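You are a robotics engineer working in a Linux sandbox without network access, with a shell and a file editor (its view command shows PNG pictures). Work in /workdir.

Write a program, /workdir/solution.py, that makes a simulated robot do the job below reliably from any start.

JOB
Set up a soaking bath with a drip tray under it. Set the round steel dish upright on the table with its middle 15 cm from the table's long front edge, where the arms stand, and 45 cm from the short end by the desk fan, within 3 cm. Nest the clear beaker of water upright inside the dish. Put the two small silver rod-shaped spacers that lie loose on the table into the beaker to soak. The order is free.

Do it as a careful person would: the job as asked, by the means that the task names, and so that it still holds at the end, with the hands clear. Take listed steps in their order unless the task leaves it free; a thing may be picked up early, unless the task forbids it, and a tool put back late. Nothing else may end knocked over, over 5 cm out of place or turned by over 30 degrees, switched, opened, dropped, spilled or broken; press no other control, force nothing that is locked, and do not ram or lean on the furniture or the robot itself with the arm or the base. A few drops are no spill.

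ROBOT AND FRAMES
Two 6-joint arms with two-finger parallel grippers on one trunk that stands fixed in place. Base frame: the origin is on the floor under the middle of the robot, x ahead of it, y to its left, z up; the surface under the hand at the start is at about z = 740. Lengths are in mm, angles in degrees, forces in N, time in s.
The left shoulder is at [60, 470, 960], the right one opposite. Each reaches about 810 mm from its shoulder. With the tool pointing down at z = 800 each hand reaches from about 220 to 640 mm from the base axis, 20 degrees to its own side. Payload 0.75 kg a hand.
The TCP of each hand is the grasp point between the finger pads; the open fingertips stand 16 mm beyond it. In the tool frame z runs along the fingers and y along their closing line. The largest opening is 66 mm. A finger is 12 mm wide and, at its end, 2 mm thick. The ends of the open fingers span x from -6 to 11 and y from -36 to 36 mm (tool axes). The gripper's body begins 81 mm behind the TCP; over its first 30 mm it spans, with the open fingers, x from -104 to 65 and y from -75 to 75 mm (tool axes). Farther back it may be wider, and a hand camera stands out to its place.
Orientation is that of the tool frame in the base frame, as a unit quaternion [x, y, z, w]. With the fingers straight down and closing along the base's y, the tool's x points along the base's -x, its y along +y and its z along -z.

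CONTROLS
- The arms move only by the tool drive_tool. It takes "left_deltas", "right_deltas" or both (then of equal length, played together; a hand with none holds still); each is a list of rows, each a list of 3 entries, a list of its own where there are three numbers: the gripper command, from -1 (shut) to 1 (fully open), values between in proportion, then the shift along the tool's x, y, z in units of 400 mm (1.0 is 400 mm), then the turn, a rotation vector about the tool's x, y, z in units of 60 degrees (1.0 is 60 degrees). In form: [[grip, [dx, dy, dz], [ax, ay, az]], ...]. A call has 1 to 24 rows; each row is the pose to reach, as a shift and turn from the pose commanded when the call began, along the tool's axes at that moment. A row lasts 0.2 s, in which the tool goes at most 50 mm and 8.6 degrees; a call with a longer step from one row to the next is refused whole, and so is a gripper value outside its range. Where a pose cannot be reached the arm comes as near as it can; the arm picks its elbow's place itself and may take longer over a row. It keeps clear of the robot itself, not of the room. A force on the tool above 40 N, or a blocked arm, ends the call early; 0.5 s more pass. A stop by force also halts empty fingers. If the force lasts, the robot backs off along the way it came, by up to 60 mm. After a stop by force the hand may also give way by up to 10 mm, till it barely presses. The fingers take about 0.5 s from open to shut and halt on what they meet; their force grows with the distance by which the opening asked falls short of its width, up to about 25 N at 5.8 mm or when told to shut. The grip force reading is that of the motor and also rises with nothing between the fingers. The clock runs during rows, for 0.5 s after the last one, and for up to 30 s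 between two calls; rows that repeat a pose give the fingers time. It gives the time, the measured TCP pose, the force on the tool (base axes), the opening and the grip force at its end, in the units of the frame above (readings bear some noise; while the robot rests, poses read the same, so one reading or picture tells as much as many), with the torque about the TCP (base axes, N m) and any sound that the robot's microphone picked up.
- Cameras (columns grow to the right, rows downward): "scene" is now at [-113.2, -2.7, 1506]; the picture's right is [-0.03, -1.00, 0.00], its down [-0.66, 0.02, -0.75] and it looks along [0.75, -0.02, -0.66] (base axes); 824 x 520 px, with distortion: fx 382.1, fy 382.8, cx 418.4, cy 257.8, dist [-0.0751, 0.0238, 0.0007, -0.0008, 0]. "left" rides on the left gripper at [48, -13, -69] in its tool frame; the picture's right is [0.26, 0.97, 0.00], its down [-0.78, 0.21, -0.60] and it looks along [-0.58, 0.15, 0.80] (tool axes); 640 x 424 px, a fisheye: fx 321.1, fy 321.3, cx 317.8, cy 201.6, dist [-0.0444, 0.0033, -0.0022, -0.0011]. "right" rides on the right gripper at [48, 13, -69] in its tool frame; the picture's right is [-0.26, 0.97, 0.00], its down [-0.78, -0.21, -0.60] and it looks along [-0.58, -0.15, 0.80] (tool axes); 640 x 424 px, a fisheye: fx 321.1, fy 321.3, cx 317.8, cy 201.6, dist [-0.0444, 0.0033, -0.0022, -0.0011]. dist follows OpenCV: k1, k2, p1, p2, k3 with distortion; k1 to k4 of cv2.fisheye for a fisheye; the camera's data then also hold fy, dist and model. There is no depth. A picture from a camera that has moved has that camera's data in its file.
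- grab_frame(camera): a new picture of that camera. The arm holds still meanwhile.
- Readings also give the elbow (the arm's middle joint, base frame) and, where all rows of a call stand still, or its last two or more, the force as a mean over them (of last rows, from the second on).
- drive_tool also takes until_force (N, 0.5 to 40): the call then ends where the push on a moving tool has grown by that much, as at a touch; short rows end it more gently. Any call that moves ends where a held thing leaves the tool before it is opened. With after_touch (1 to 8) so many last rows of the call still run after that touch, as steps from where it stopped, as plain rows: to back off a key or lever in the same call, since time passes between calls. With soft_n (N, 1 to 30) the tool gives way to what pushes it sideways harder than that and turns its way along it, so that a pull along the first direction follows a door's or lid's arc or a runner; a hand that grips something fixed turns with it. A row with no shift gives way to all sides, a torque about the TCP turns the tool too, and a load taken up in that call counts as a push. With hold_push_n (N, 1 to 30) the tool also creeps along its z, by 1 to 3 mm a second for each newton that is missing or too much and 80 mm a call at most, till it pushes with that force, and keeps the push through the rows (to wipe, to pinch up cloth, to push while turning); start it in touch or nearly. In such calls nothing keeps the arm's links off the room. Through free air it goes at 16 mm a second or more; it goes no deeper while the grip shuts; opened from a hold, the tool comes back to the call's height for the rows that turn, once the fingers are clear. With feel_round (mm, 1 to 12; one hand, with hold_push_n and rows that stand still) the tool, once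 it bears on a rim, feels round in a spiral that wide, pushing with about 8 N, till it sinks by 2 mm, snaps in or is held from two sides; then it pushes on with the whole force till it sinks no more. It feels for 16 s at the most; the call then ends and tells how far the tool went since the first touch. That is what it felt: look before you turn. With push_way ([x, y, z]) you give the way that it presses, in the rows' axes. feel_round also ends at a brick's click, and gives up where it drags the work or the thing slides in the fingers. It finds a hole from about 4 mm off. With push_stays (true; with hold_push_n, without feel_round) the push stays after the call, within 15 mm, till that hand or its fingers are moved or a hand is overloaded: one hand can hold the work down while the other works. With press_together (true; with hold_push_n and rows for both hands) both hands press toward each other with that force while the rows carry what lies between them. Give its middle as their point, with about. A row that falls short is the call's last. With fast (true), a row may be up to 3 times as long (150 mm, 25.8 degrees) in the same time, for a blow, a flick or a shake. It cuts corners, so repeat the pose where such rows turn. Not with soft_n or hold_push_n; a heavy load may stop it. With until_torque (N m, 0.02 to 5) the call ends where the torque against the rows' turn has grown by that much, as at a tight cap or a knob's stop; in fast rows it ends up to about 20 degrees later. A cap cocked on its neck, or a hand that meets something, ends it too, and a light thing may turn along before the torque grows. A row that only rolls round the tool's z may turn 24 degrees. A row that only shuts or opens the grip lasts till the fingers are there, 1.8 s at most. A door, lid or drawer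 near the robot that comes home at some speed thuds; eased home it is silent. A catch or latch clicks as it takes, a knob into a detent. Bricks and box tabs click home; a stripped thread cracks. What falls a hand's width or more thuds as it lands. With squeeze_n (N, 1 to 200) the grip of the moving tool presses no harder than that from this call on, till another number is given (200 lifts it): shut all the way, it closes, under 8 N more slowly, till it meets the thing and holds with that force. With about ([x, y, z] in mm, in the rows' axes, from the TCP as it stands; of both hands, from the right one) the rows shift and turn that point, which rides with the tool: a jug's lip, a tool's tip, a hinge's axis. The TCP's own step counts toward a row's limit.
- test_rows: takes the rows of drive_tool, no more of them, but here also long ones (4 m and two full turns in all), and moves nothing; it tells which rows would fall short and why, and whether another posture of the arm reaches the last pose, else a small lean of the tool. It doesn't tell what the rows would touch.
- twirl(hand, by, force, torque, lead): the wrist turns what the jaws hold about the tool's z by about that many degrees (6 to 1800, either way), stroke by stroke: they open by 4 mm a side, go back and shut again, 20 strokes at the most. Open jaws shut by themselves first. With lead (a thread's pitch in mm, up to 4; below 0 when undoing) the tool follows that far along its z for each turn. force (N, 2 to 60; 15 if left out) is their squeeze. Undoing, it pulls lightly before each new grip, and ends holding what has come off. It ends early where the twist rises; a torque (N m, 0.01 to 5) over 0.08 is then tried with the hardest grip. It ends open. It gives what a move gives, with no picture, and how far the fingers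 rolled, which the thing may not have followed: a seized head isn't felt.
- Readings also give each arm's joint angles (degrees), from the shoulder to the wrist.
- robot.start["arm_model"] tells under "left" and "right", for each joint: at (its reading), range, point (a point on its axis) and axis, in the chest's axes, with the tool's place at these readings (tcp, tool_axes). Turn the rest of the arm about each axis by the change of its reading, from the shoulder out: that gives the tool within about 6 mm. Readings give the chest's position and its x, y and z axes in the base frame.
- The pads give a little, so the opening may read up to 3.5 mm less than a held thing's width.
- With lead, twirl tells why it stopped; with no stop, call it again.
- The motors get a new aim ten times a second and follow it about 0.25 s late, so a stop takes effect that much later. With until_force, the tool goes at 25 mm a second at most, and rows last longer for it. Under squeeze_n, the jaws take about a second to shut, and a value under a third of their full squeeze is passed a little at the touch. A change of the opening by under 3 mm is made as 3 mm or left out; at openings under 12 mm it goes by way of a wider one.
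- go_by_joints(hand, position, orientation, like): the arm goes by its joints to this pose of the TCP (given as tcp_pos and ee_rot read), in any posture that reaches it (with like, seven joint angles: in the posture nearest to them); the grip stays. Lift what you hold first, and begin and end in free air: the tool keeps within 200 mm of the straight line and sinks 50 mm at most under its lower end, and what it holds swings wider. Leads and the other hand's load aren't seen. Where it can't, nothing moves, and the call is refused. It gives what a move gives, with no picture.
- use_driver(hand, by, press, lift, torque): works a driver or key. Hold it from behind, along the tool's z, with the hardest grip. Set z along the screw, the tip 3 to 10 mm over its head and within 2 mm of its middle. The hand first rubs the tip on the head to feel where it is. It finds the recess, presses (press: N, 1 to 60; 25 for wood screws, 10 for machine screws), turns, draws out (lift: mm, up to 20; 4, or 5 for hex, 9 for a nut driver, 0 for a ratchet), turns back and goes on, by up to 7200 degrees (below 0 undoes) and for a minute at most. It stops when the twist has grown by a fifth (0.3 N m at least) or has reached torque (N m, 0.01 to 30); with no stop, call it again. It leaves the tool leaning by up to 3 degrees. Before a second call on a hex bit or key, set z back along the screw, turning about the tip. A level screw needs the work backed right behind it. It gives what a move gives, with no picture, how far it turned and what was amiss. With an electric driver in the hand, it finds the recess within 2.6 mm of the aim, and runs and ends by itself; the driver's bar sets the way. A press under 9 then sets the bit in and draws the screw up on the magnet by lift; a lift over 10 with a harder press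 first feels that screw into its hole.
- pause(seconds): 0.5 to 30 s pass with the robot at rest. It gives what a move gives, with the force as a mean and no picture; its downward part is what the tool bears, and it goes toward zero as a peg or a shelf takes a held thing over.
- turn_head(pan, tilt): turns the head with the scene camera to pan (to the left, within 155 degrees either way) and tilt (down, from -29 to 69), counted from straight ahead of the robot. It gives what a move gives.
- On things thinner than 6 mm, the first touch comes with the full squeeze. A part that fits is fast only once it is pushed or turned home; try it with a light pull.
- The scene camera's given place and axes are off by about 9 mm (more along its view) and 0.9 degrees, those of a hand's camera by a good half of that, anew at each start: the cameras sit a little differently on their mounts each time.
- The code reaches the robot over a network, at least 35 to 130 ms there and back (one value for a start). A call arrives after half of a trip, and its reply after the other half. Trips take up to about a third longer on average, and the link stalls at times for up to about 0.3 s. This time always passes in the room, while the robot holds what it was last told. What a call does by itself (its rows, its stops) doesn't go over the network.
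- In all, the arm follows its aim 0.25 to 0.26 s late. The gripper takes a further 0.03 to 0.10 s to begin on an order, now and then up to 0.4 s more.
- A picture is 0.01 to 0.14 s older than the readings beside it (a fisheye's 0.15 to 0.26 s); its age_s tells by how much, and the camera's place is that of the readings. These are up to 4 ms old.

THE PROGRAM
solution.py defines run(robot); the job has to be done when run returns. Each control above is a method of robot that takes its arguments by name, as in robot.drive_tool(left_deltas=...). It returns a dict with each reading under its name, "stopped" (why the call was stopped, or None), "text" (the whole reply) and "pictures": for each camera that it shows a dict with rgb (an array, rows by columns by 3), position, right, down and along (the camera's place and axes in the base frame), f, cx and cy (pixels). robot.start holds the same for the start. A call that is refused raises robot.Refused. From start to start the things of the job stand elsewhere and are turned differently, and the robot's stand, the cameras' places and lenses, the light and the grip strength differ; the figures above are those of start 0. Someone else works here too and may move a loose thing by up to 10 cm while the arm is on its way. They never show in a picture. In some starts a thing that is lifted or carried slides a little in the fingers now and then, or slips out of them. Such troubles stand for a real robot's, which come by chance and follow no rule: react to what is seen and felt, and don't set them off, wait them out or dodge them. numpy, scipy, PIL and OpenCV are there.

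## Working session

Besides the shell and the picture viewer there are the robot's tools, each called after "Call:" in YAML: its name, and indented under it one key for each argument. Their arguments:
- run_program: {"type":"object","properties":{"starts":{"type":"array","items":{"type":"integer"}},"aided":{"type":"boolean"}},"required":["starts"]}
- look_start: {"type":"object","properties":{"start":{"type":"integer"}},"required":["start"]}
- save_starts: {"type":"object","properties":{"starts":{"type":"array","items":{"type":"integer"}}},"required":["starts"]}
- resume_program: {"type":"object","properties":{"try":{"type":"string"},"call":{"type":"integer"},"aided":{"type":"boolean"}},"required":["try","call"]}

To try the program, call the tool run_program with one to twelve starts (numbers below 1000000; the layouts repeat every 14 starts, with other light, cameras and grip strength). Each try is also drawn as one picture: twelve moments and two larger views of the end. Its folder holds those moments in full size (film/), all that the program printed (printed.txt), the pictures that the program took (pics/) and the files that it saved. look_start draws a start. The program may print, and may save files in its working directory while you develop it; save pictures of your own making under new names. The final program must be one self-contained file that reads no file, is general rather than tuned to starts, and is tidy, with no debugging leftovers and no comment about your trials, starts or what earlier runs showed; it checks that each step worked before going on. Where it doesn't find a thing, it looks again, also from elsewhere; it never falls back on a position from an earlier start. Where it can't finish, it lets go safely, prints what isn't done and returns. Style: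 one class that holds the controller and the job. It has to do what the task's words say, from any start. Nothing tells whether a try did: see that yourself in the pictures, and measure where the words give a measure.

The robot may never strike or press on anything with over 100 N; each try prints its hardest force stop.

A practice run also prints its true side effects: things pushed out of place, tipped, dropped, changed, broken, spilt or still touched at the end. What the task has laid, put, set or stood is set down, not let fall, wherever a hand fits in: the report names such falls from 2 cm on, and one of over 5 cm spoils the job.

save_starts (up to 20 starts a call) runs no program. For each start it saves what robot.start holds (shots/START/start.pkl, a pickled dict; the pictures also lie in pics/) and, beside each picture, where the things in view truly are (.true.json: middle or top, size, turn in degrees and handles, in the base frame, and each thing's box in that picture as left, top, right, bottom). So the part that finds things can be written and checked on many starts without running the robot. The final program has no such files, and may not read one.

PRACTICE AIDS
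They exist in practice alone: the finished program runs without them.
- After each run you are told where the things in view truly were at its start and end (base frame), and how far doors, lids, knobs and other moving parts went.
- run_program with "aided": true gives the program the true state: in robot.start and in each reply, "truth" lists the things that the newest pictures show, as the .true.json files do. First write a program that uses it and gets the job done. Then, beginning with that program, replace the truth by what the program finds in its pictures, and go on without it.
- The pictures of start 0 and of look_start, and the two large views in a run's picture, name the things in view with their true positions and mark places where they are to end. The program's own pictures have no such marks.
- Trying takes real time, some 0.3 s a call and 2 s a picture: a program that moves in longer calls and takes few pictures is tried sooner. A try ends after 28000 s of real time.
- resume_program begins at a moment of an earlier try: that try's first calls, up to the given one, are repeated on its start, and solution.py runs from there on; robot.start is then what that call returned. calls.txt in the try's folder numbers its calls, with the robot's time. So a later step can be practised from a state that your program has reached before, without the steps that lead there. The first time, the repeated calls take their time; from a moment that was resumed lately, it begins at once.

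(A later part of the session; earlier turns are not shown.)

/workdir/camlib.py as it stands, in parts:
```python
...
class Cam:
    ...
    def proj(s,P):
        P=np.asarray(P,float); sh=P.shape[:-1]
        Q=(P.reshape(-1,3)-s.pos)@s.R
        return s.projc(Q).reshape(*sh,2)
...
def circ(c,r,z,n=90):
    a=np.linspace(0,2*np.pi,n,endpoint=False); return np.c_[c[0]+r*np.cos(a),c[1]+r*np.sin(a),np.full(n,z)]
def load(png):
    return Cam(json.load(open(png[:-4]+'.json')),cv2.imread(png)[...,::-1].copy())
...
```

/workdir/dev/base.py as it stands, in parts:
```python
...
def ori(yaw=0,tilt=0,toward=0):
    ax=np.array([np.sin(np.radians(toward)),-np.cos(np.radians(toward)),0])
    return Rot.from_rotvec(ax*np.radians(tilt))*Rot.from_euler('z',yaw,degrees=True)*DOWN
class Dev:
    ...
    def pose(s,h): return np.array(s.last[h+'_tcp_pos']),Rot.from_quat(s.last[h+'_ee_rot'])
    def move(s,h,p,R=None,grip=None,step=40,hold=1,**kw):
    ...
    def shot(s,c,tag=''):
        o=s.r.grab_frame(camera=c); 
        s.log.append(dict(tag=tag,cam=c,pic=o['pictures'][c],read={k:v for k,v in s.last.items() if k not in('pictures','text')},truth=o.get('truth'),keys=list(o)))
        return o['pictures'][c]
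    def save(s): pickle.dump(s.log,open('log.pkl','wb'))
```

View /workdir/v/a.png

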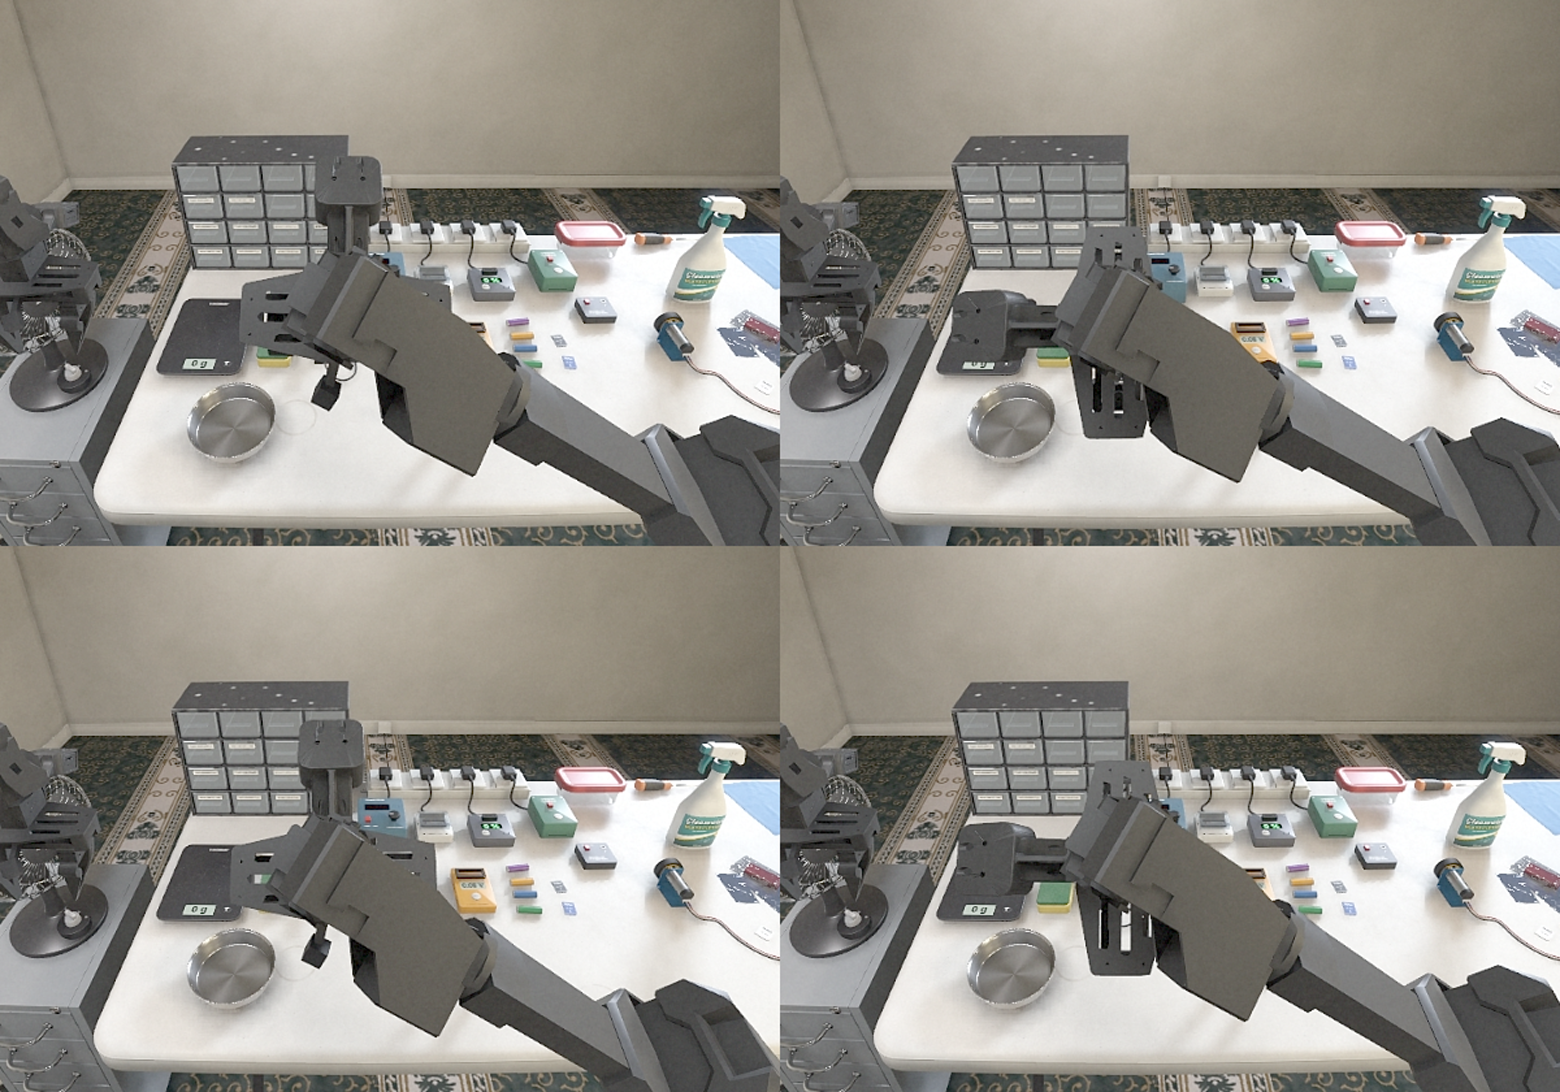

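View /workdir/v/b.png

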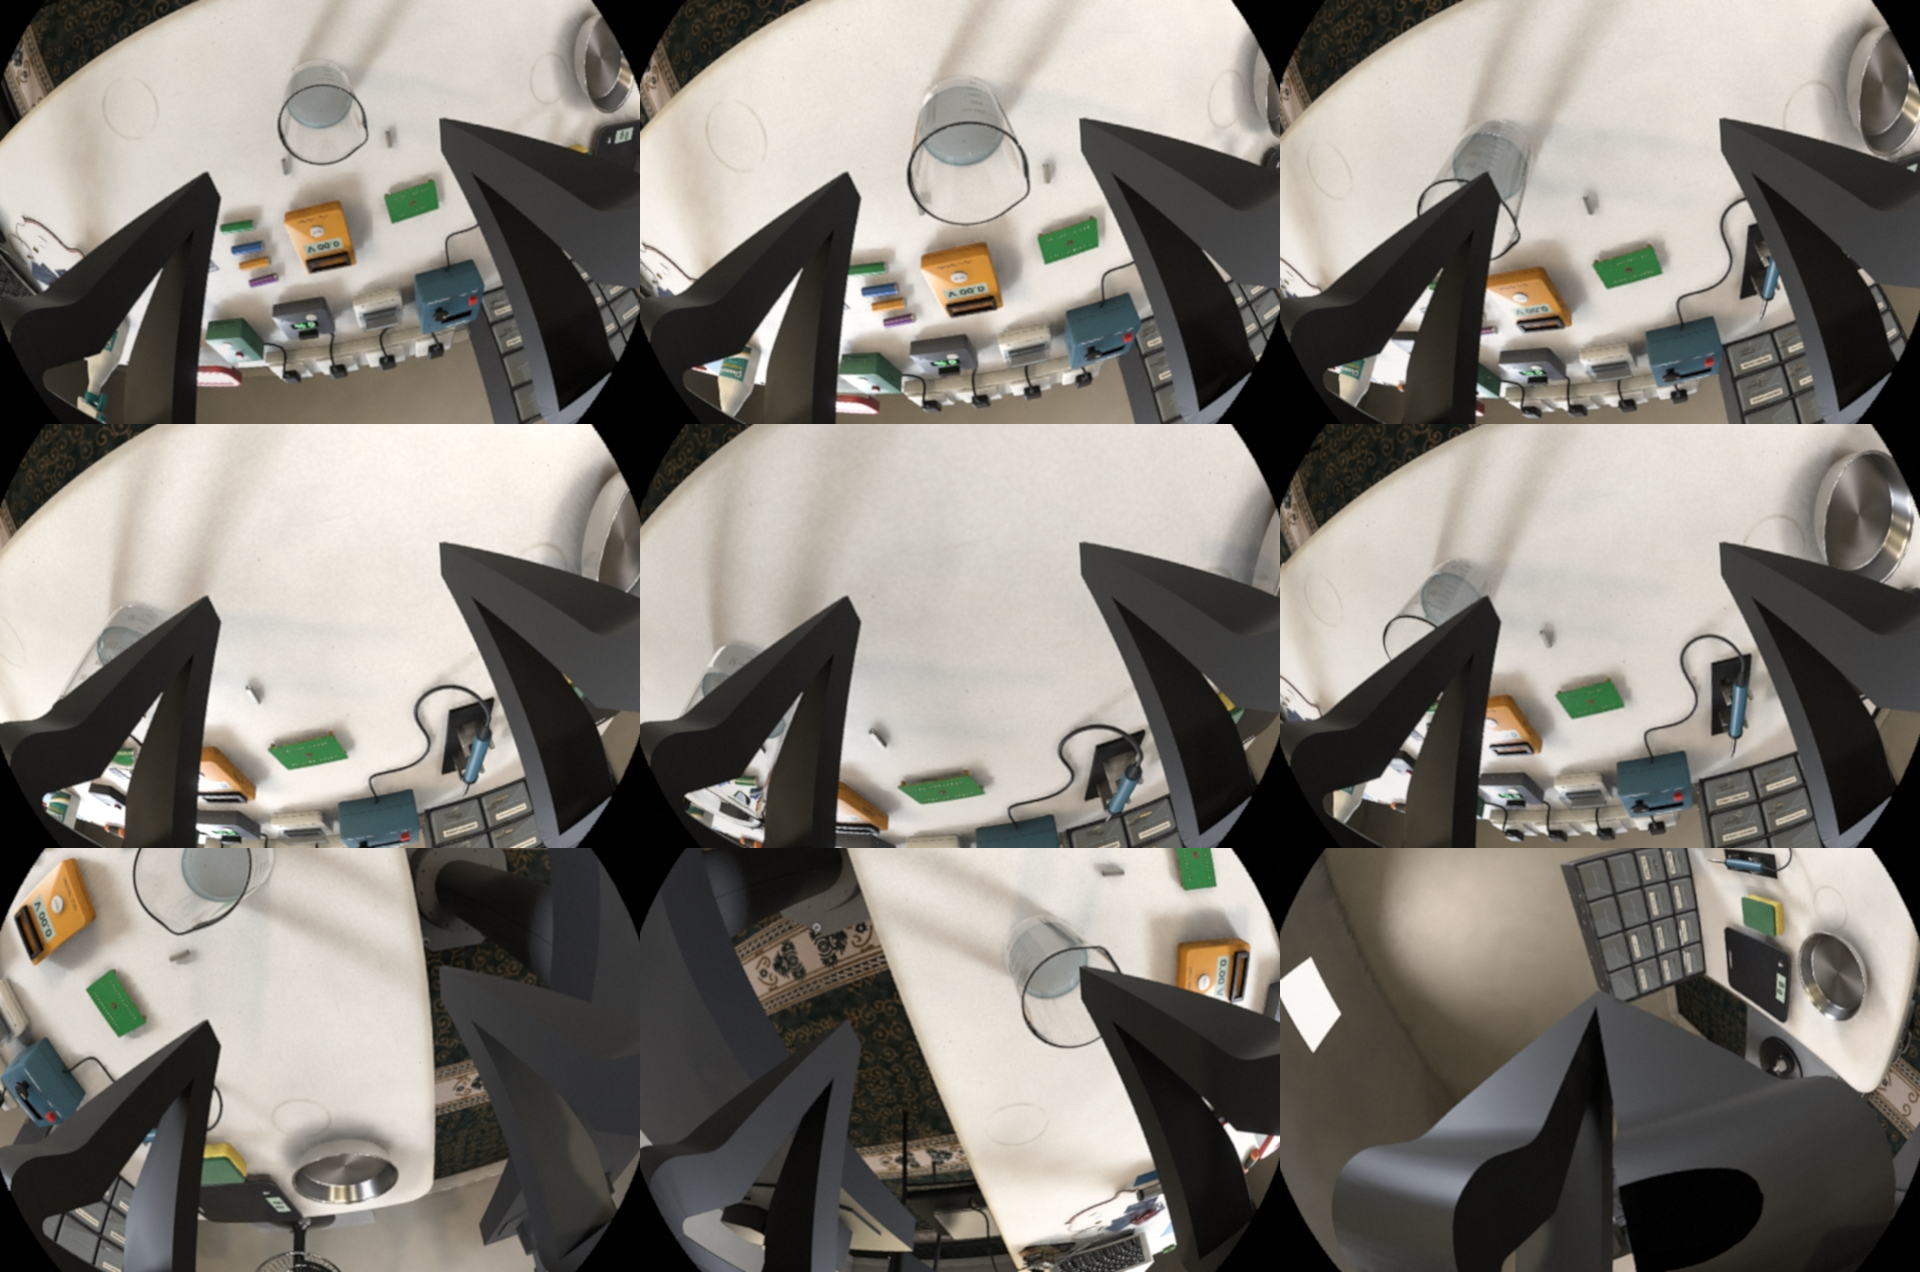

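```bash
cd /workdir; cat > truepose.py <<'E'
from camlib import *
from scipy.optimize import least_squares
import itertools,sys
np.set_printoptions(precision=1,suppress=True,linewidth=200)
def model(x):
    n=x['name']
    if 'dish' in n: return np.r_[circ(x['centre'],73.5,x['foot_top_z'][1]),circ(x['centre'],63,x['foot_top_z'][0])]
    if 'beaker' in n: return np.r_[circ(x['centre'],35.5,x['foot_top_z'][1]),circ(x['centre'],35,x['foot_top_z'][0])]
    if 'size' in x and 'centre' in x:
        c=np.array(list(itertools.product([-.5,.5],repeat=3)))*x['size']
        return Rot.from_euler('z',x['yaw'],degrees=True).apply(c)+x['centre']
    if 'button' in n: return circ(x['centre'],7,x['centre'][2]+1)
def fit(l,verbose=False):
    cam=Cam(l['pic']); T=l['truth']; T=T['things'] if isinstance(T,dict) else T
    obs=[]
    for x in T:
        b=x.get('box'); 
        if isinstance(b,dict): b=b.get(l['cam'])
        m=model(x)
        if b is not None and m is not None: obs.append((x['name'],m,np.array(b,float)))
    R0,p0=cam.R.copy(),cam.pos.copy()
    def res(v):
        cam.R=Rot.from_rotvec(np.radians(v[:3])).as_matrix()@R0; cam.pos=p0+v[3:]
        o=[]
        for n,m,b in obs:
            u=cam.proj(m); q=np.r_[u.min(0),u.max(0)]-b
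            o+= list((q[:2]+q[2:])/2)
        return np.r_[o,v[:3]/20,v[3:]/50]
    r=least_squares(res,np.zeros(6),loss='soft_l1')
    res(r.x)
    if verbose:
        for n,m,b in obs:
            u=cam.proj(m); print('   ',n,b,np.r_[u.min(0),u.max(0)]-b)
    return r.x,cam,R0,p0,len(obs),np.median(abs(r.fun))
if __name__=='__main__':
    L=pickle.load(open(sys.argv[1],'rb'))
    print(str(L[0]['truth'])[:600])
    for i,l in enumerate(L):
        if l['cam']=='scene': continue
        v,cam,R0,p0,n,e=fit(l,i<2)
        h=l['cam']; tcp=np.array(l['read'][h+'_tcp_pos'])
        t=cam.pos+cam.R@R0.T@(tcp-p0)-tcp
        print(i,tcp,'rot',v[:3],'dcam',v[3:],'dtcp',t,n,round(e,2))
E
python3 truepose.py runs/002_start0/log.pkl
```

```text
[{'name': 'steel parts dish', 'centre': [437.0, 204.0, 761.0], 'size': [150.0, 146.0, 42.0], 'yaw': -9.0, 'tilt': 0, 'foot_top_z': [740.0, 782.0]}, {'name': 'table front strip', 'top': [435.0, -170.0, 740.0], 'size': [1080.0, 220.0], 'yaw': -90.0}, {'name': 'lab beaker', 'centre': [437.0, -201.0, 787.0], 'size': [75.0, 71.0, 95.0], 'yaw': -122.0, 'tilt': 0, 'foot_top_z': [740.0, 835.0]}, {'name': '20 mm steel spacer', 'centre': [515.0, -264.0, 743.0], 'size': [20.0, 6.0, 5.0], 'yaw': -10.0, 'tilt': 0, 'foot_top_z': [740.0, 745.0]}, {'name': '20 mm steel spacer', 'centre': [512.0, -139.0, 743.0
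0 [ 379.9 -198.8 1006. ] rot [0. 0. 0.] dcam [0. 0. 0.] dtcp [0. 0. 0.] 0 0.0
1 [ 380.1 -121.5 1002.4] rot [0. 0. 0.] dcam [0. 0. 0.] dtcp [-0.  0.  0.] 0 0.0
2 [ 380.  -197.3  990.8] rot [0. 0. 0.] dcam [0. 0. 0.] dtcp [-0.  0.  0.] 0 0.0
3 [ 380.5 -277.5  993.9] rot [0. 0. 0.] dcam [0. 0. 0.] dtcp [-0.  0.  0.] 0 0.0
4 [ 379.5 -201.6 1002.3] rot [0. 0. 0.] dcam [0. 0. 0.] dtcp [ 0.  0. -0.] 0 0.0
5 [ 302.1 -200.   994.7] rot [0. 0. 0.] dcam [0. 0. 0.] dtcp [0. 0. 0.] 0 0.0
6 [ 377.9 -201.1 1002.3] rot [0. 0. 0.] dcam [0. 0. 0.] dtcp [0. 0. 0.] 0 0.0
7 [ 438.8 -199.9 1002.7] rot [0. 0. 0.] dcam [0. 0. 0.] dtcp [0. 0. 0.] 0 0.0
8 [ 383.3 -200.2  990.8] rot [0. 0. 0.] dcam [0. 0. 0.] dtcp [0. 0. 0.] 0 0.0
9 [ 382.4 -199.1  927.2] rot [0. 0. 0.] dcam [0. 0. 0.] dtcp [0. 0. 0.] 0 0.0
10 [ 379.3 -101.9  923. ] rot [0. 0. 0.] dcam [0. 0. 0.] dtcp [0. 0. 0.] 0 0.0
11 [379.5 -53.1 853. ] rot [0. 0. 0.] dcam [0. 0. 0.] dtcp [ 0. -0. -0.] 0 0.0
12 [383.1 -48.1 807.6] rot [0. 0. 0.] dcam [0. 0. 0.] dtcp [0. 0. 0.] 0 0.0
13 [381.3 -47.3 802.7] rot [0. 0. 0.] dcam [0. 0. 0.] dtcp [-0.  0.  0.] 0 0.0
14 [381.6 -44.7 802.9] rot [0. 0. 0.] dcam [0. 0. 0.] dtcp [ 0. -0.  0.] 0 0.0
15 [382.  -41.7 803.2] rot [0. 0. 0.] dcam [0. 0. 0.] dtcp [0. 0. 0.] 0 0.0
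16 [381.7 -42.2 802.5] rot [0. 0. 0.] dcam [0. 0. 0.] dtcp [0. 0. 0.] 0 0.0
17 [379.3 -45.4 797.9] rot [0. 0. 0.] dcam [0. 0. 0.] dtcp [ 0. -0.  0.] 0 0.0
18 [378.7 -49.1 794.1] rot [0. 0. 0.] dcam [0. 0. 0.] dtcp [-0. -0.  0.] 0 0.0
19 [378.2 -50.4 931.4] rot [0. 0. 0.] dcam [0. 0. 0.] dtcp [0. 0. 0.] 0 0.0
20 [ 379.5 -148.2  939.3] rot [0. 0. 0.] dcam [0. 0. 0.] dtcp [-0. -0.  0.] 0 0.0
21 [ 379.4 -149.5  939.7] rot [0. 0. 0.] dcam [0. 0. 0.] dtcp [ 0. -0.  0.] 0 0.0
22 [ 379.6 -150.2  940.2] rot [0. 0. 0.] dcam [0. 0. 0.] dtcp [0. 0. 0.] 0 0.0
23 [ 379.1 -149.9  940.7] rot [0. 0. 0.] dcam [0. 0. 0.] dtcp [ 0. -0.  0.] 0 0.0
24 [ 379.6 -149.5  941. ] rot [0. 0. 0.] dcam [0. 0. 0.] dtcp [0. 0. 0.] 0 0.0
25 [ 379.7 -149.5  941.9] rot [0. 0. 0.] dcam [0. 0. 0.] dtcp [0. 0. 0.] 0 0.0
26 [ 379.7 -149.5  942.2] rot [0. 0. 0.] dcam [0. 0. 0.] dtcp [-0.  0.  0.] 0 0.0
27 [ 379.8 -149.2  942.8] rot [0. 0. 0.] dcam [0. 0. 0.] dtcp [0. 0. 0.] 0 0.0
29 [ 231.6   -0.6 1196.9] rot [0. 0. 0.] dcam [0. 0. 0.] dtcp [-0.  0.  0.] 0 0.0
31 [ 232.8    4.1 1185.7] rot [0. 0. 0.] dcam [0. 0. 0.] dtcp [0. 0. 0.] 0 0.0
33 [ 233.8   -1.6 1194.3] rot [0. 0. 0.] dcam [0. 0. 0.] dtcp [0. 0. 0.] 0 0.0
35 [ 233.3   -1.1 1193.9] rot [0. 0. 0.] dcam [0. 0. 0.] dtcp [ 0. -0.  0.] 0 0.0
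37 [ 232.5    6.2 1180.9] rot [0. 0. 0.] dcam [0. 0. 0.] dtcp [ 0. -0.  0.] 0 0.0
39 [ 232.8   -0.8 1195.7] rot [0. 0. 0.] dcam [0. 0. 0.] dtcp [0. 0. 0.] 0 0.0
41 [ 233.3   -1.6 1194.7] rot [0. 0. 0.] dcam [0. 0. 0.] dtcp [ 0. -0.  0.] 0 0.0
43 [ 233.1   -1.3 1194.3] rot [0. 0. 0.] dcam [0. 0. 0.] dtcp [ 0. -0.  0.] 0 0.0
```

```bash
cd /workdir; cat > dev/e2.py <<'E'
def settle(d,h,p,R=None,n=3,tol=2,**kw):
    p=np.array(p,float); d.move(h,p,R,**kw)
    for i in range(n):
        e=p-d.pose(h)[0]
        if np.abs(e).max()<tol: break
        d.move(h,d.cmd[h][0]+e*0.7)
def run(robot):
    d=Dev(robot)
    robot.turn_head(pan=0,tilt=50)
    d.move('right',[400,-60,950],ori(0),grip=-1)
    d.move('left',[400,130,870],ori(-90,0,0))
    d.shot('scene','p')
    d.move('left',[400,130,900],ori(-90,35,-90),hold=3)
    for y in [0,45,90]:
        d.move('right',[400,-60,900],ori(y),hold=3); d.shot('left','p%d'%y); d.shot('scene','p')
    d.move('right',[400,-200,1000],ori(0),grip=1)
    # dish
    c=np.array([437,204.]); u=np.array([0,1.])
    d.move('left',[*(c+70*u),900],ori(0),grip=0.2); d.shot('left','d')
    settle(d,'left',[*(c+70*u),830]); d.shot('left','d')
    settle(d,'left',[*(c+70*u),775],step=20); d.shot('left','d')
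    p=d.cmd['left'][0]
    d.move('left',p,grip=-1,hold=4); d.shot('left','d'); d.shot('scene','d')
    d.move('left',p+[0,0,45],step=10,hold=3); d.shot('left','d'); d.shot('scene','d'); o=robot.grab_frame(camera='scene'); print([x for x in o['truth'] if 'dish' in x['name']])
    q=np.array([450,-30+70,p[2]])
    d.move('left',q+[0,0,45],step=20,hold=3); d.shot('left','d'); o=robot.grab_frame(camera='scene'); print([x for x in o['truth'] if 'dish' in x['name']])
    for z in [30,20,10,5,0,-5,-10]:
        d.move('left',q+[0,0,z],step=10);  o=robot.grab_frame(camera='scene'); print([x for x in o['truth'] if 'dish' in x['name']])
    d.move('left',q,grip=0.2,hold=3); d.shot('left','d')
    d.move('left',q+[0,0,100]); d.shot('left','d')
    d.move('left',[330,250,1000]); d.shot('left','d')
    # beaker
    c=np.array([437,-201.]); u=np.array([0,-1.])
    d.move('right',[*(c+34*u),930],ori(0),grip=0); d.shot('right','b')
    settle(d,'right',[*(c+34*u),870]); d.shot('right','b')
    settle(d,'right',[*(c+34*u),820],step=20); d.shot('right','b')
    p=d.cmd['right'][0]
    def tb():
        o=robot.grab_frame(camera='scene'); print([x for x in o['truth'] if 'beaker' in x['name']])
    d.move('right',p,grip=-1,hold=4); d.shot('right','b'); d.shot('scene','b'); tb()
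    d.move('right',p+[0,0,85],step=10,hold=3); d.shot('right','b'); d.shot('scene','b'); tb()
    q=np.array([450,-30-34,p[2]])
    d.move('right',q+[0,0,85],step=15,hold=3); d.shot('right','b'); tb()
    for z in [30,20,10,5,0,-5,-10]:
        d.move('right',q+[0,0,z],step=10); tb()
    d.shot('right','b')
    d.move('right',q,grip=0,hold=3); d.shot('right','b'); tb()
    d.move('right',q+[0,0,100]); d.shot('right','b'); tb()
    d.save()
E
cat dev/base.py dev/e2.py > solution.py
```

```text
(no output)
```

Call:
run_program:
  starts: [0]
  aided: true

```text
start 0: the program ran to its end; ended at 80 s after 95 calls; force stops 0; side effects: none; picture: runs/003_start0/film.png
truly, at the start (base frame, mm): steel parts dish middle [437.0, 204.0, 761.0], turned -9.0 degrees; table front strip top [435.0, -170.0, 740.0], turned -90.0 degrees; lab beaker middle [437.0, -201.0, 787.0], turned -122.0 degrees; 20 mm steel spacer middle [515.0, -264.0, 743.0], turned -10.0 degrees; 20 mm steel spacer middle [512.0, -139.0, 743.0], turned -180.0 degrees; kitchen scale tare button middle [575.0, 245.0, 759.0], slid to -0.0 (shut 0.0, open 2.0); sponge middle [630.0, 155.0, 756.0]; soldering iron middle [681.0, 50.0, 778.0], turned -90.0 degrees; soldering iron cord middle [642.0, -13.0, 748.0]; soldering iron rest middle [668.0, 50.0, 761.0], turned -90.0 degrees; cell tester button middle [606.0, -250.0, 763.0], slid to -0.0 (shut 0.0, open 2.0); green practice board middle [610.0, -120.0, 744.0], turned -84.0 degrees
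truly, at the end (base frame, mm): steel parts dish middle [462.0, -34.0, 761.0], turned -5.0 degrees; table front strip top [435.0, -170.0, 740.0], turned -90.0 degrees; lab beaker middle [453.0, -19.0, 801.0], turned -118.0 degrees; 20 mm steel spacer middle [515.0, -264.0, 743.0], turned -10.0 degrees; green practice board middle [610.0, -120.0, 744.0], turned -84.0 degrees; soldering iron cord middle [642.0, -13.0, 748.0]; soldering iron middle [681.0, 50.0, 778.0], turned -90.0 degrees; cell tester button middle [606.0, -250.0, 763.0], slid to -0.0 (shut 0.0, open 2.0); soldering iron rest middle [668.0, 50.0, 761.0], turned -90.0 degrees; orange cell tester middle [635.0, -250.0, 754.0], turned -90.0 degrees; sponge middle [630.0, 155.0, 756.0]; kitchen scale tare button middle [575.0, 245.0, 759.0], slid to -0.0 (shut 0.0, open 2.0); green rechargeable cell middle [583.0, -355.0, 747.0], turned -95.0 degrees; soldering station switch middle [798.0, -37.0, 807.0], slid to 0.0 (shut 0.0, open 14.0); soldering heat dial middle [804.0, -97.0, 814.0], turned to 0.0 degrees (shut 0.0, open 200.0); blue rechargeable cell middle [625.0, -358.0, 747.0], turned -91.0 degrees
truly, parts that move: kitchen scale tare button slides from 0 (shut) to 2 (open) mm: -0 at the start, -0 to -0 on the way, -0 at the end; cell tester button slides from 0 (shut) to 2 (open) mm: -0 at the start, -0 to -0 on the way, -0 at the end; soldering station switch slides from 0 (shut) to 14 (open) mm: 0 at the start, 0 to 0 on the way, 0 at the end; soldering heat dial turns from 0 (shut) to 200 (open) degrees: 0 at the start, 0 to 0 on the way, 0 at the end; desk fan speed dial turns from 0 (shut) to 120 (open) degrees: 0 at the start, 0 to 0 on the way, 0 at the end; card writer button slides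 from 0 (shut) to 2 (open) mm: -0 at the start, -0 to -0 on the way, -0 at the end
 25.1 None []
[{'name': 'lab beaker', 'centre': [447.0, -26.0, 868.0], 'size': [75.0, 71.0, 95.0], 'yaw': -117.0, 'tilt': 1, 'foot_top_z': [820.0, 917.0]}]
t=69.9 right cmd [450.  -64.  844.1] err [0.8 0.7 4.2] rot [ 0.2 -0.1 -0.1] F [3.6, 3.2, 4.2] gap 4.1 25.3 None []
[{'name': 'lab beaker', 'centre': [448.0, -24.0, 818.0], 'size': [75.0, 71.0, 95.0], 'yaw': -117.0, 'tilt': 1, 'foot_top_z': [769.0, 867.0]}]
t=71.0 right cmd [450.  -64.  834.1] err [0.7 0.6 3.3] rot [ 0.1 -0.1 -0.1] F [3.3, 3.1, 2.7] gap 4.1 25.1 None []
[{'name': 'lab beaker', 'centre': [447.0, -24.0, 807.0], 'size': [75.0, 71.0, 95.0], 'yaw': -117.0, 'tilt': 1, 'foot_top_z': [758.0, 856.0]}]
t=72.2 right cmd [450.  -64.  824.1] err [2.2 1.9 8.2] rot [ 0.5 -0.3 -0.1] F [8.9, 9.3, 11.7] gap 4.1 25.0 None []
[{'name': 'lab beaker', 'centre': [449.0, -23.0, 802.0], 'size': [75.0, 71.0, 95.0], 'yaw': -117.0, 'tilt': 2, 'foot_top_z': [753.0, 851.0]}]
t=73.3 right cmd [450.  -64.  819.1] err [ 3.4  3.  13. ] rot [ 0.8 -0.8 -0.1] F [7.6, 7.4, 15.0] gap 4.1 24.6 None []
[{'name': 'lab beaker', 'centre': [450.0, -22.0, 802.0], 'size': [75.0, 71.0, 95.0], 'yaw': -118.0, 'tilt': 2, 'foot_top_z': [753.0, 851.0]}]
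t=74.5 right cmd [450.  -64.  814.1] err [ 4.7  4.  17.9] rot [ 1.1 -1.1 -0.1] F [8.4, 8.9, 17.0] gap 4.1 25.2 None []
[{'name': 'lab beaker', 'centre': [451.0, -21.0, 802.0], 'size': [75.0, 71.0, 95.0], 'yaw': -118.0, 'tilt': 2, 'foot_top_z': [753.0, 851.0]}]
t=75.7 right cmd [450.  -64.  809.1] err [ 5.5  5.3 23. ] rot [ 1.5 -1.5 -0.1] F [4.6, 3.4, 17.5] gap 4.1 25.0 None []
[{'name': 'lab beaker', 'centre': [453.0, -19.0, 802.0], 'size': [75.0, 71.0, 95.0], 'yaw': -118.0, 'tilt': 2, 'foot_top_z': [753.0, 852.0]}]
t=76.8 right cmd [450.  -64.  804.1] err [ 7.   6.  27.4] rot [ 1.8 -1.9 -0.1] F [9.7, 9.5, 21.6] gap 4.1 24.9 None []
[{'name': 'lab beaker', 'centre': [454.0, -19.0, 802.0], 'size': [75.0, 71.0, 95.0], 'yaw': -118.0, 'tilt': 2, 'foot_top_z': [753.0, 852.0]}]
t=78.5 right cmd [450.  -64.  814.1] err [ 0.8 -0.1 -0.5] rot [ 0.  -0.2  0. ] F [-5.5, -7.9, 0.8] gap 33.1 0.2 None []
[{'name': 'lab beaker', 'centre': [454.0, -18.0, 801.0], 'size': [75.0, 71.0, 95.0], 'yaw': -118.0, 'tilt': 0, 'foot_top_z': [754.0, 849.0]}]
t=80.2 right cmd [450.  -64.  914.1] err [ -1.1  -1.2 -19.2] rot [-1.5  1.4  0. ] F [-1.6, -2.2, -7.5] gap 33.1 0.0 None []
[{'name': 'lab beaker', 'centre': [453.0, -19.0, 801.0], 'size': [75.0, 71.0, 95.0], 'yaw': -118.0, 'tilt': 0, 'foot_top_z': [754.0, 849.0]}]
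```

```bash
cd /workdir; head -62 runs/003_start0/printed.txt | sed "s/'size.*'yaw'/yaw/; s/'name': //" | cut -c1-160 | sed -n 7,48p; cat > t2.py <<'E'
from camlib import *
L=pickle.load(open('runs/003_start0/log.pkl','rb'))
g=lambda i:np.clip(255*(i/255.)**0.7,0,255).astype(np.uint8)
ims=[g(l['pic']['rgb'][...,::-1]) for l in L if l['cam']=='left' and l['tag'][0]=='p']
sc=[g(cv2.resize(l['pic']['rgb'][130:272,340:553,::-1],(640,424),interpolation=cv2.INTER_CUBIC)) for l in L if l['cam']=='scene' and l['tag'][0]=='p'][1:]
cv2.imwrite('v/a.png',np.vstack([np.hstack(ims),np.hstack(sc)]))
h=[l for l in L if l['cam']=='left' and l['tag']=='d']; b=[l for l in L if l['cam']=='right' and l['tag']=='b']
ims=[h[i]['pic']['rgb'][...,::-1] for i in [0,1,2,3,4,7]]+[b[i]['pic']['rgb'][...,::-1] for i in [0,1,2,4,6,8]]
cv2.imwrite('v/b.png',cv2.resize(np.vstack([np.hstack(ims[i*3:i*3+3]) for i in range(4)]),None,fx=.8,fy=.8,interpolation=cv2.INTER_AREA))
E
python3 t2.py
```

```text
t=19.1 right cmd [ 400. -200. 1000.] err [ 2.1  2.8 -9.9] rot [-0.5  1.   0.2] F [13.1, 11.8, 0.9] gap 65.9 0.1 None []
t=22.3 left cmd [437. 274. 900.] err [-2.9 -1.4  1.8] rot [-0.7 -0.1 -0.6] F [-15.4, 8.0, -2.1] gap 40.0 0.1 None []
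t=23.7 left cmd [437. 274. 830.] err [ 2.3 -4.   7.1] rot [-0.9 -0.6 -0.3] F [4.0, -2.2, 6.2] gap 40.0 0.0 None []
t=24.7 left cmd [435.4 276.8 825. ] err [ 1.9 -4.2  5.9] rot [-0.9 -0.5 -0.2] F [4.2, -2.7, 5.2] gap 40.0 0.0 None []
t=26.2 left cmd [437. 274. 775.] err [ 2.4 -2.9  6.7] rot [-0.8 -0.3 -0.2] F [2.7, -0.8, 6.3] gap 40.0 0.1 None []
t=27.3 left cmd [435.3 276.  770.3] err [ 2.7 -4.1  7.2] rot [-0.9 -0.6 -0.2] F [4.3, -2.6, 6.5] gap 40.0 0.1 None []
t=28.3 left cmd [434.6 277.5 768.6] err [ 2.5 -5.4  6.8] rot [-0.9 -0.6 -0.2] F [3.7, -2.1, 4.3] gap 40.0 0.0 None []
t=30.2 left cmd [434.6 277.5 768.6] err [ 2.5 -4.5  6.1] rot [-0.9 -0.5  0. ] F [-2.7, 1.1, 4.7] gap 10.4 25.0 None []
t=32.7 left cmd [434.6 277.5 813.6] err [-5.5 -2.  -9.7] rot [-0.1  1.1  0.2] F [-0.9, -0.8, -8.7] gap 4.3 25.2 None []
[{'steel parts dish', 'centre': [431.0, 211.0, 772.0], yaw: -6.0, 'tilt': 16, 'foot_top_z': [728.0, 815.0]}]
t=36.8 left cmd [450.   40.  813.6] err [0.8 1.7 2. ] rot [0.2 0.  0. ] F [-22.2, 27.1, 1.5] gap 3.6 25.7 None []
[{'steel parts dish', 'centre': [455.0, -22.0, 775.0], yaw: -5.0, 'tilt': 22, 'foot_top_z': [726.0, 824.0]}]
t=38.2 left cmd [450.   40.  798.6] err [ 3.3 -0.7 11.6] rot [-0.5 -0.5  0. ] F [-0.7, 2.8, 9.0] gap 3.8 25.1 None []
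[{'steel parts dish', 'centre': [458.0, -25.0, 773.0], yaw: -5.0, 'tilt': 19, 'foot_top_z': [728.0, 818.0]}]
t=39.4 left cmd [450.   40.  788.6] err [ 4.7 -0.9 11.6] rot [-0.5 -0.7  0.1] F [4.2, -2.9, 8.6] gap 4.7 25.0 None []
[{'steel parts dish', 'centre': [459.0, -28.0, 770.0], yaw: -5.0, 'tilt': 13, 'foot_top_z': [731.0, 809.0]}]
t=40.6 left cmd [450.   40.  778.6] err [ 6.9 -0.2 17.5] rot [-0.8 -1.   0.2] F [5.7, -1.7, 12.9] gap 5.2 25.1 None []
[{'steel parts dish', 'centre': [460.0, -28.0, 768.0], yaw: -6.0, 'tilt': 11, 'foot_top_z': [732.0, 804.0]}]
t=41.7 left cmd [450.   40.  773.6] err [ 7.7  0.2 17.2] rot [-0.7 -1.   0.2] F [-0.1, 4.3, 12.2] gap 6.7 25.0 None []
[{'steel parts dish', 'centre': [461.0, -28.0, 767.0], yaw: -6.0, 'tilt': 8, 'foot_top_z': [734.0, 799.0]}]
t=42.9 left cmd [450.   40.  768.6] err [ 8.   0.2 17. ] rot [-0.7 -1.   0.2] F [2.2, 2.2, 12.4] gap 7.7 25.1 None []
[{'steel parts dish', 'centre': [461.0, -29.0, 765.0], yaw: -6.0, 'tilt': 5, 'foot_top_z': [736.0, 794.0]}]
t=44.0 left cmd [450.   40.  763.6] err [ 8.1  0.1 16.8] rot [-0.8 -1.1  0.2] F [-0.7, 5.3, 11.8] gap 9.2 25.0 None []
[{'steel parts dish', 'centre': [462.0, -30.0, 763.0], yaw: -5.0, 'tilt': 3, 'foot_top_z': [737.0, 789.0]}]
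t=45.2 left cmd [450.   40.  758.6] err [ 8.   0.5 16.7] rot [-0.6 -1.   0.6] F [-3.8, 8.1, 10.3] gap 10.4 24.8 None []
[{'steel parts dish', 'centre': [462.0, -30.0, 761.0], yaw: -6.0, 'tilt': 0, 'foot_top_z': [740.0, 783.0]}]
t=46.7 left cmd [450.   40.  768.6] err [7.2 0.9 4.3] rot [-0.5 -0.9  0.3] F [15.8, -13.3, 4.9] gap 39.2 0.0 None []
t=48.3 left cmd [450.   40.  868.6] err [ -1.8   3.8 -21.6] rot [1.7 1.5 0.2] F [-3.9, 4.8, -7.9] gap 39.4 0.1 None []
t=50.6 left cmd [ 330.  250. 1000.] err [ 3.  -2.  -3.5] rot [0.  0.3 0.1] F [11.9, -11.1, 1.6] gap 39.4 0.1 None []
t=52.2 right cmd [ 437. -235.  930.] err [0.3 3.3 5.6] rot [ 0.6 -0.3  0. ] F [1.7, 1.3, 5.3] gap 32.8 0.0 None []
t=53.5 right cmd [ 437. -235.  870.] err [1.4 3.1 6.4] rot [ 0.6 -0.3 -0.1] F [2.1, 1.6, 5.3] gap 32.8 0.0 None []
t=54.6 right cmd [ 436.  -237.2  865.5] err [1.4 2.9 5.7] rot [ 0.5 -0.2  0. ] F [0.7, 1.6, 6.5] gap 32.8 0.1 None []
t=56.1 right cmd [ 437. -235.  820.] err [2.7 2.  6.3] rot [ 0.5 -0.3 -0.1] F [1.2, 1.0, 5.8] gap 32.8 0.0 None []
t=57.1 right cmd [ 435.1 -236.4  815.6] err [2.9 2.7 6.5] rot [ 0.6 -0.5 -0.1] F [3.0, 1.5, 5.5] gap 32.8 0.2 None []
t=58.2 right cmd [ 434.4 -237.3  814.1] err [2.9 3.1 6.3] rot [ 0.6 -0.5 -0.1] F [2.1, 1.5, 4.8] gap 32.8 0.1 None []
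t=60.1 right cmd [ 434.4 -237.3  814.1] err [2.8 2.4 5.1] rot [ 0.7 -0.5  0. ] F [3.2, 2.5, 6.7] gap 4.1 24.6 None []
[{'lab beaker', 'centre': [435.0, -197.0, 788.0], yaw: -118.0, 'tilt': 2, 'foot_top_z': [740.0, 837.0]}]
t=63.6 right cmd [ 434.4 -237.3  899.1] err [ -3.4  -1.2 -16.1] rot [-0.8  1.9  0. ] F [1.3, 0.7, -11.0] gap 4.1 25.1 None []
[{'lab beaker', 'centre': [427.0, -202.0, 851.0], yaw: -117.0, 'tilt': 2, 'foot_top_z': [802.0, 900.0]}]
t=67.6 right cmd [450.  -64.  899.1] err [ 0.3 -1.1 -0.2] rot [0.  0.1 0. ] F [-19.3, -21.2, -5.4] gap 4.1 25.1 None []
[{'lab beaker', 'centre': [447.0, -26.0, 868.0], yaw: -117.0, 'tilt': 1, 'foot_top_z': [820.0, 917.0]}]
t=69.9 right cmd [450.  -64.  844.1] err [0.8 0.7 4.2] rot [ 0.2 -0.1 -0.1] F [3.6, 3.2, 4.2] gap 4.1 25.3 None []
```

View /workdir/v/a.png

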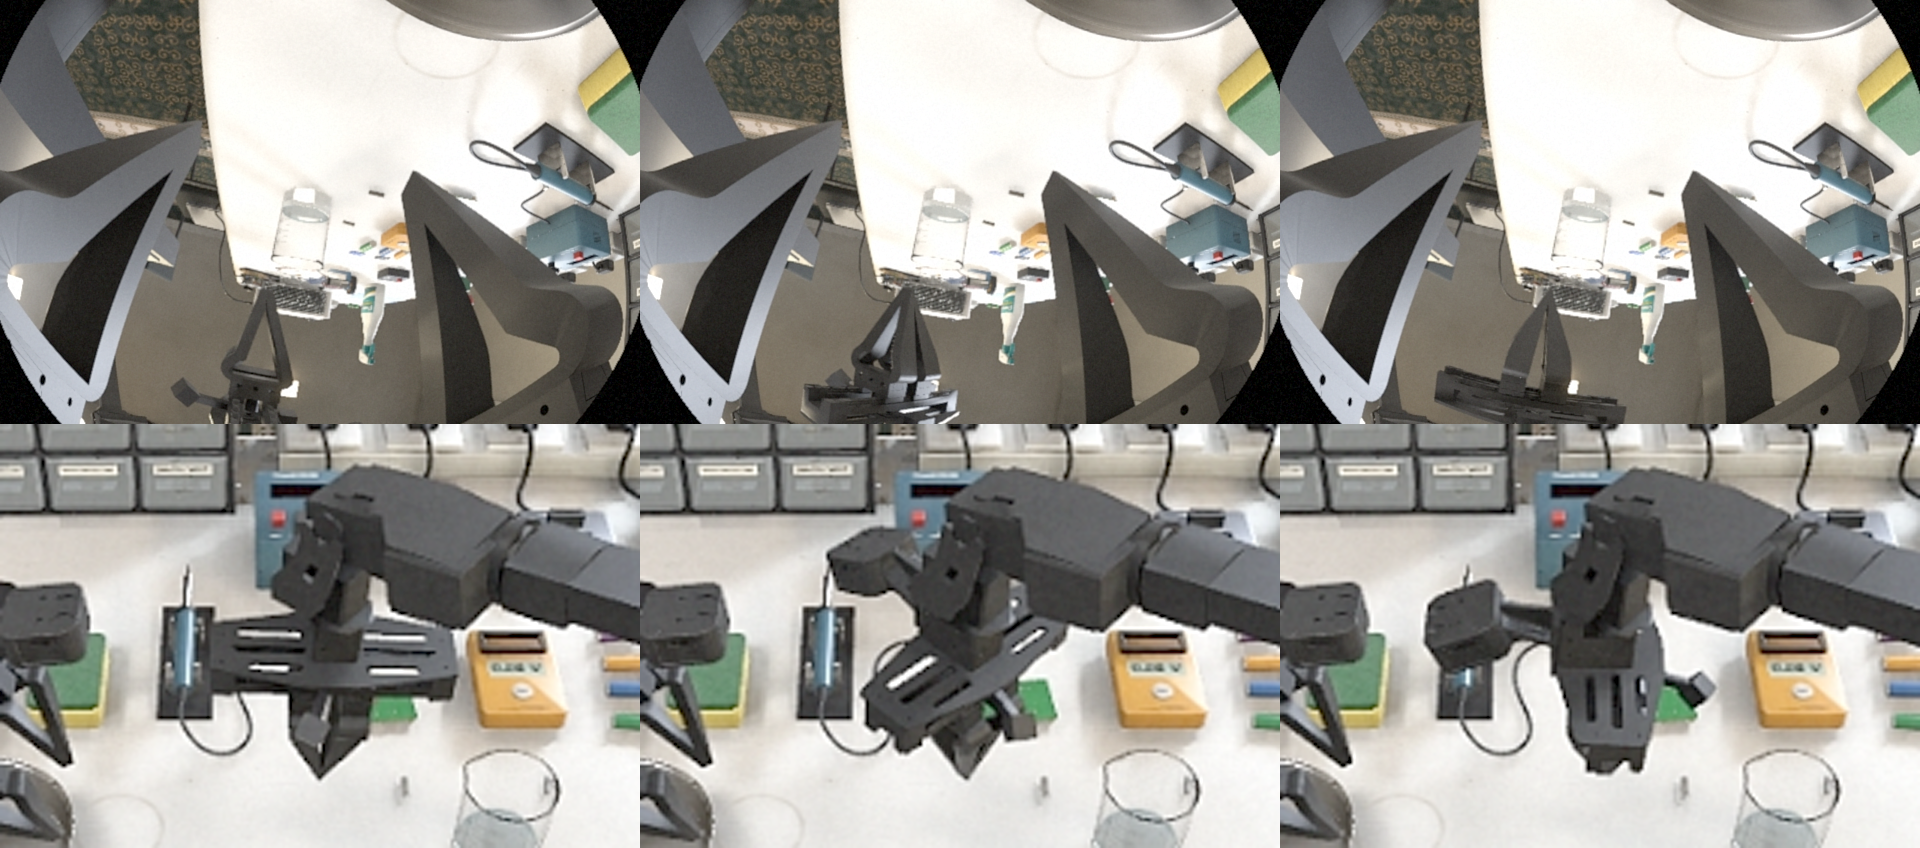

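View /workdir/v/b.png

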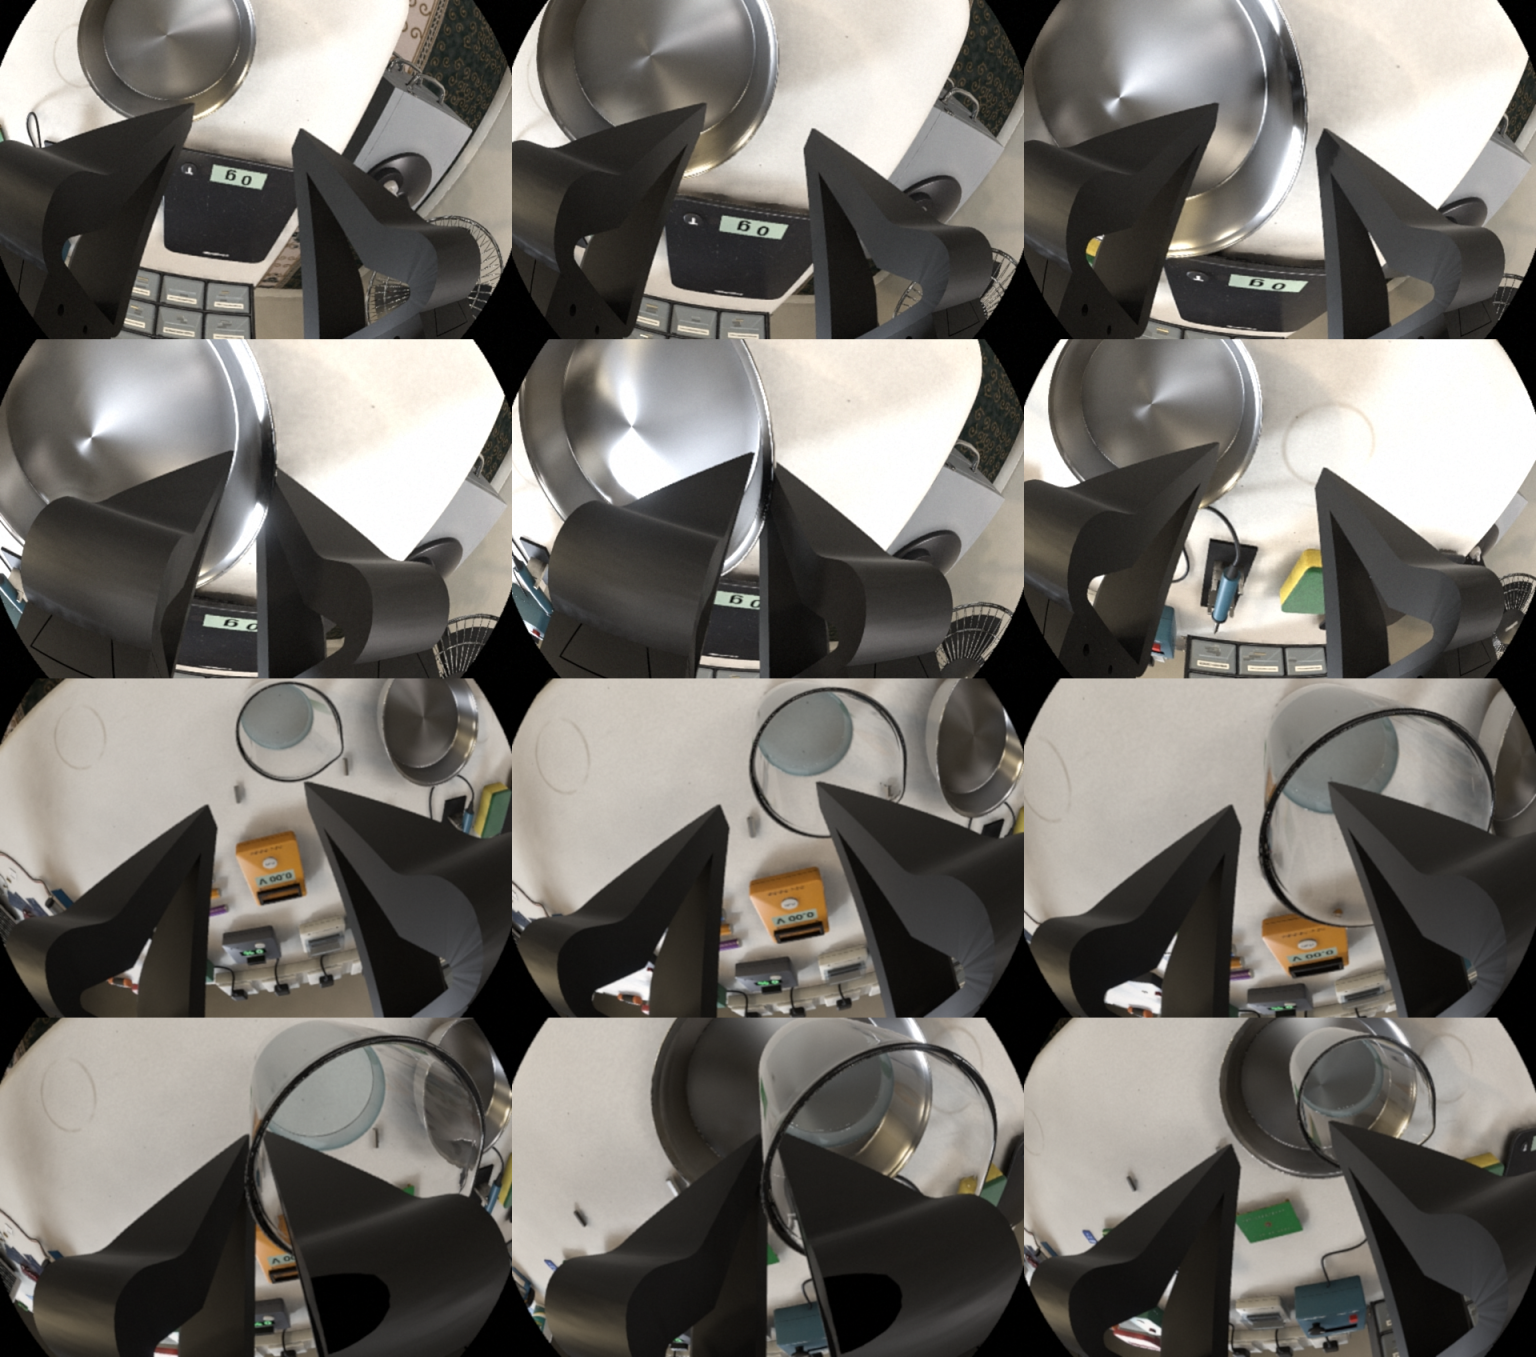

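```bash
cd /workdir; tail -5 runs/003_start0/calls.txt; cat > dev/e3.py <<'E'
def settle(d,h,p,R=None,n=3,tol=2,**kw):
    p=np.array(p,float); d.move(h,p,R,**kw)
    for i in range(n):
        e=p-d.pose(h)[0]
        if np.abs(e).max()<tol: break
        d.move(h,d.cmd[h][0]+e*0.7)
def run(robot):
    d=Dev(robot); d.cmd['right']=(np.array([450,-64,914.1]),ori(0)); d.grip['right']=0; h='right'
    def tb(*k):
        o=robot.grab_frame(camera='scene'); print([(x['centre'],x['yaw'],x['tilt']) for x in o['truth'] if any(n in x['name'] for n in k)])
    d.move(h,[470,-264,900],ori(-10),grip=-0.2); d.shot(h,'s')
    settle(d,h,[515,-264,820]); d.shot(h,'s')
    settle(d,h,[515,-264,780]); d.shot(h,'s')
    p=d.cmd[h][0].copy()
    for dz in [15,20,25,30,35]: d.move(h,p-[0,0,dz]); d.shot(h,'s')
    d.move(h,p-[0,0,28]); d.move(h,p-[0,0,28],grip=-1,hold=3); d.shot(h,'s'); tb('spacer')
    d.move(h,p+[0,0,60],step=20); d.shot(h,'s'); tb('spacer')
    d.move(h,[515,-264,920]); d.move(h,[453,-19,920],ori(0)); d.shot(h,'i')
    settle(d,h,[453,-19,880]); d.shot(h,'i'); tb('beaker','spacer')
    p=d.cmd[h][0].copy()
    for dz in [30,50,60,65,70,75,80,85,90,95,100]:
        d.move(h,p-[0,0,dz],step=15); d.shot(h,'i'); tb('beaker','spacer')
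    d.move(h,p-[0,0,75]); d.move(h,p-[0,0,75],grip=-0.62,hold=3); tb('beaker','spacer'); d.shot(h,'i')
    d.move(h,p+[0,0,40],step=15); d.shot(h,'i'); tb('beaker','spacer')
    d.move(h,[400,-19,950]); d.shot(h,'i'); d.shot('scene')
    d.save()
E
cat dev/base.py dev/e3.py > solution.py
```

```text
91 78.6 s grab_frame
92 78.7 s grab_frame
93 80.2 s drive_tool
94 80.3 s grab_frame
95 80.4 s grab_frame
```

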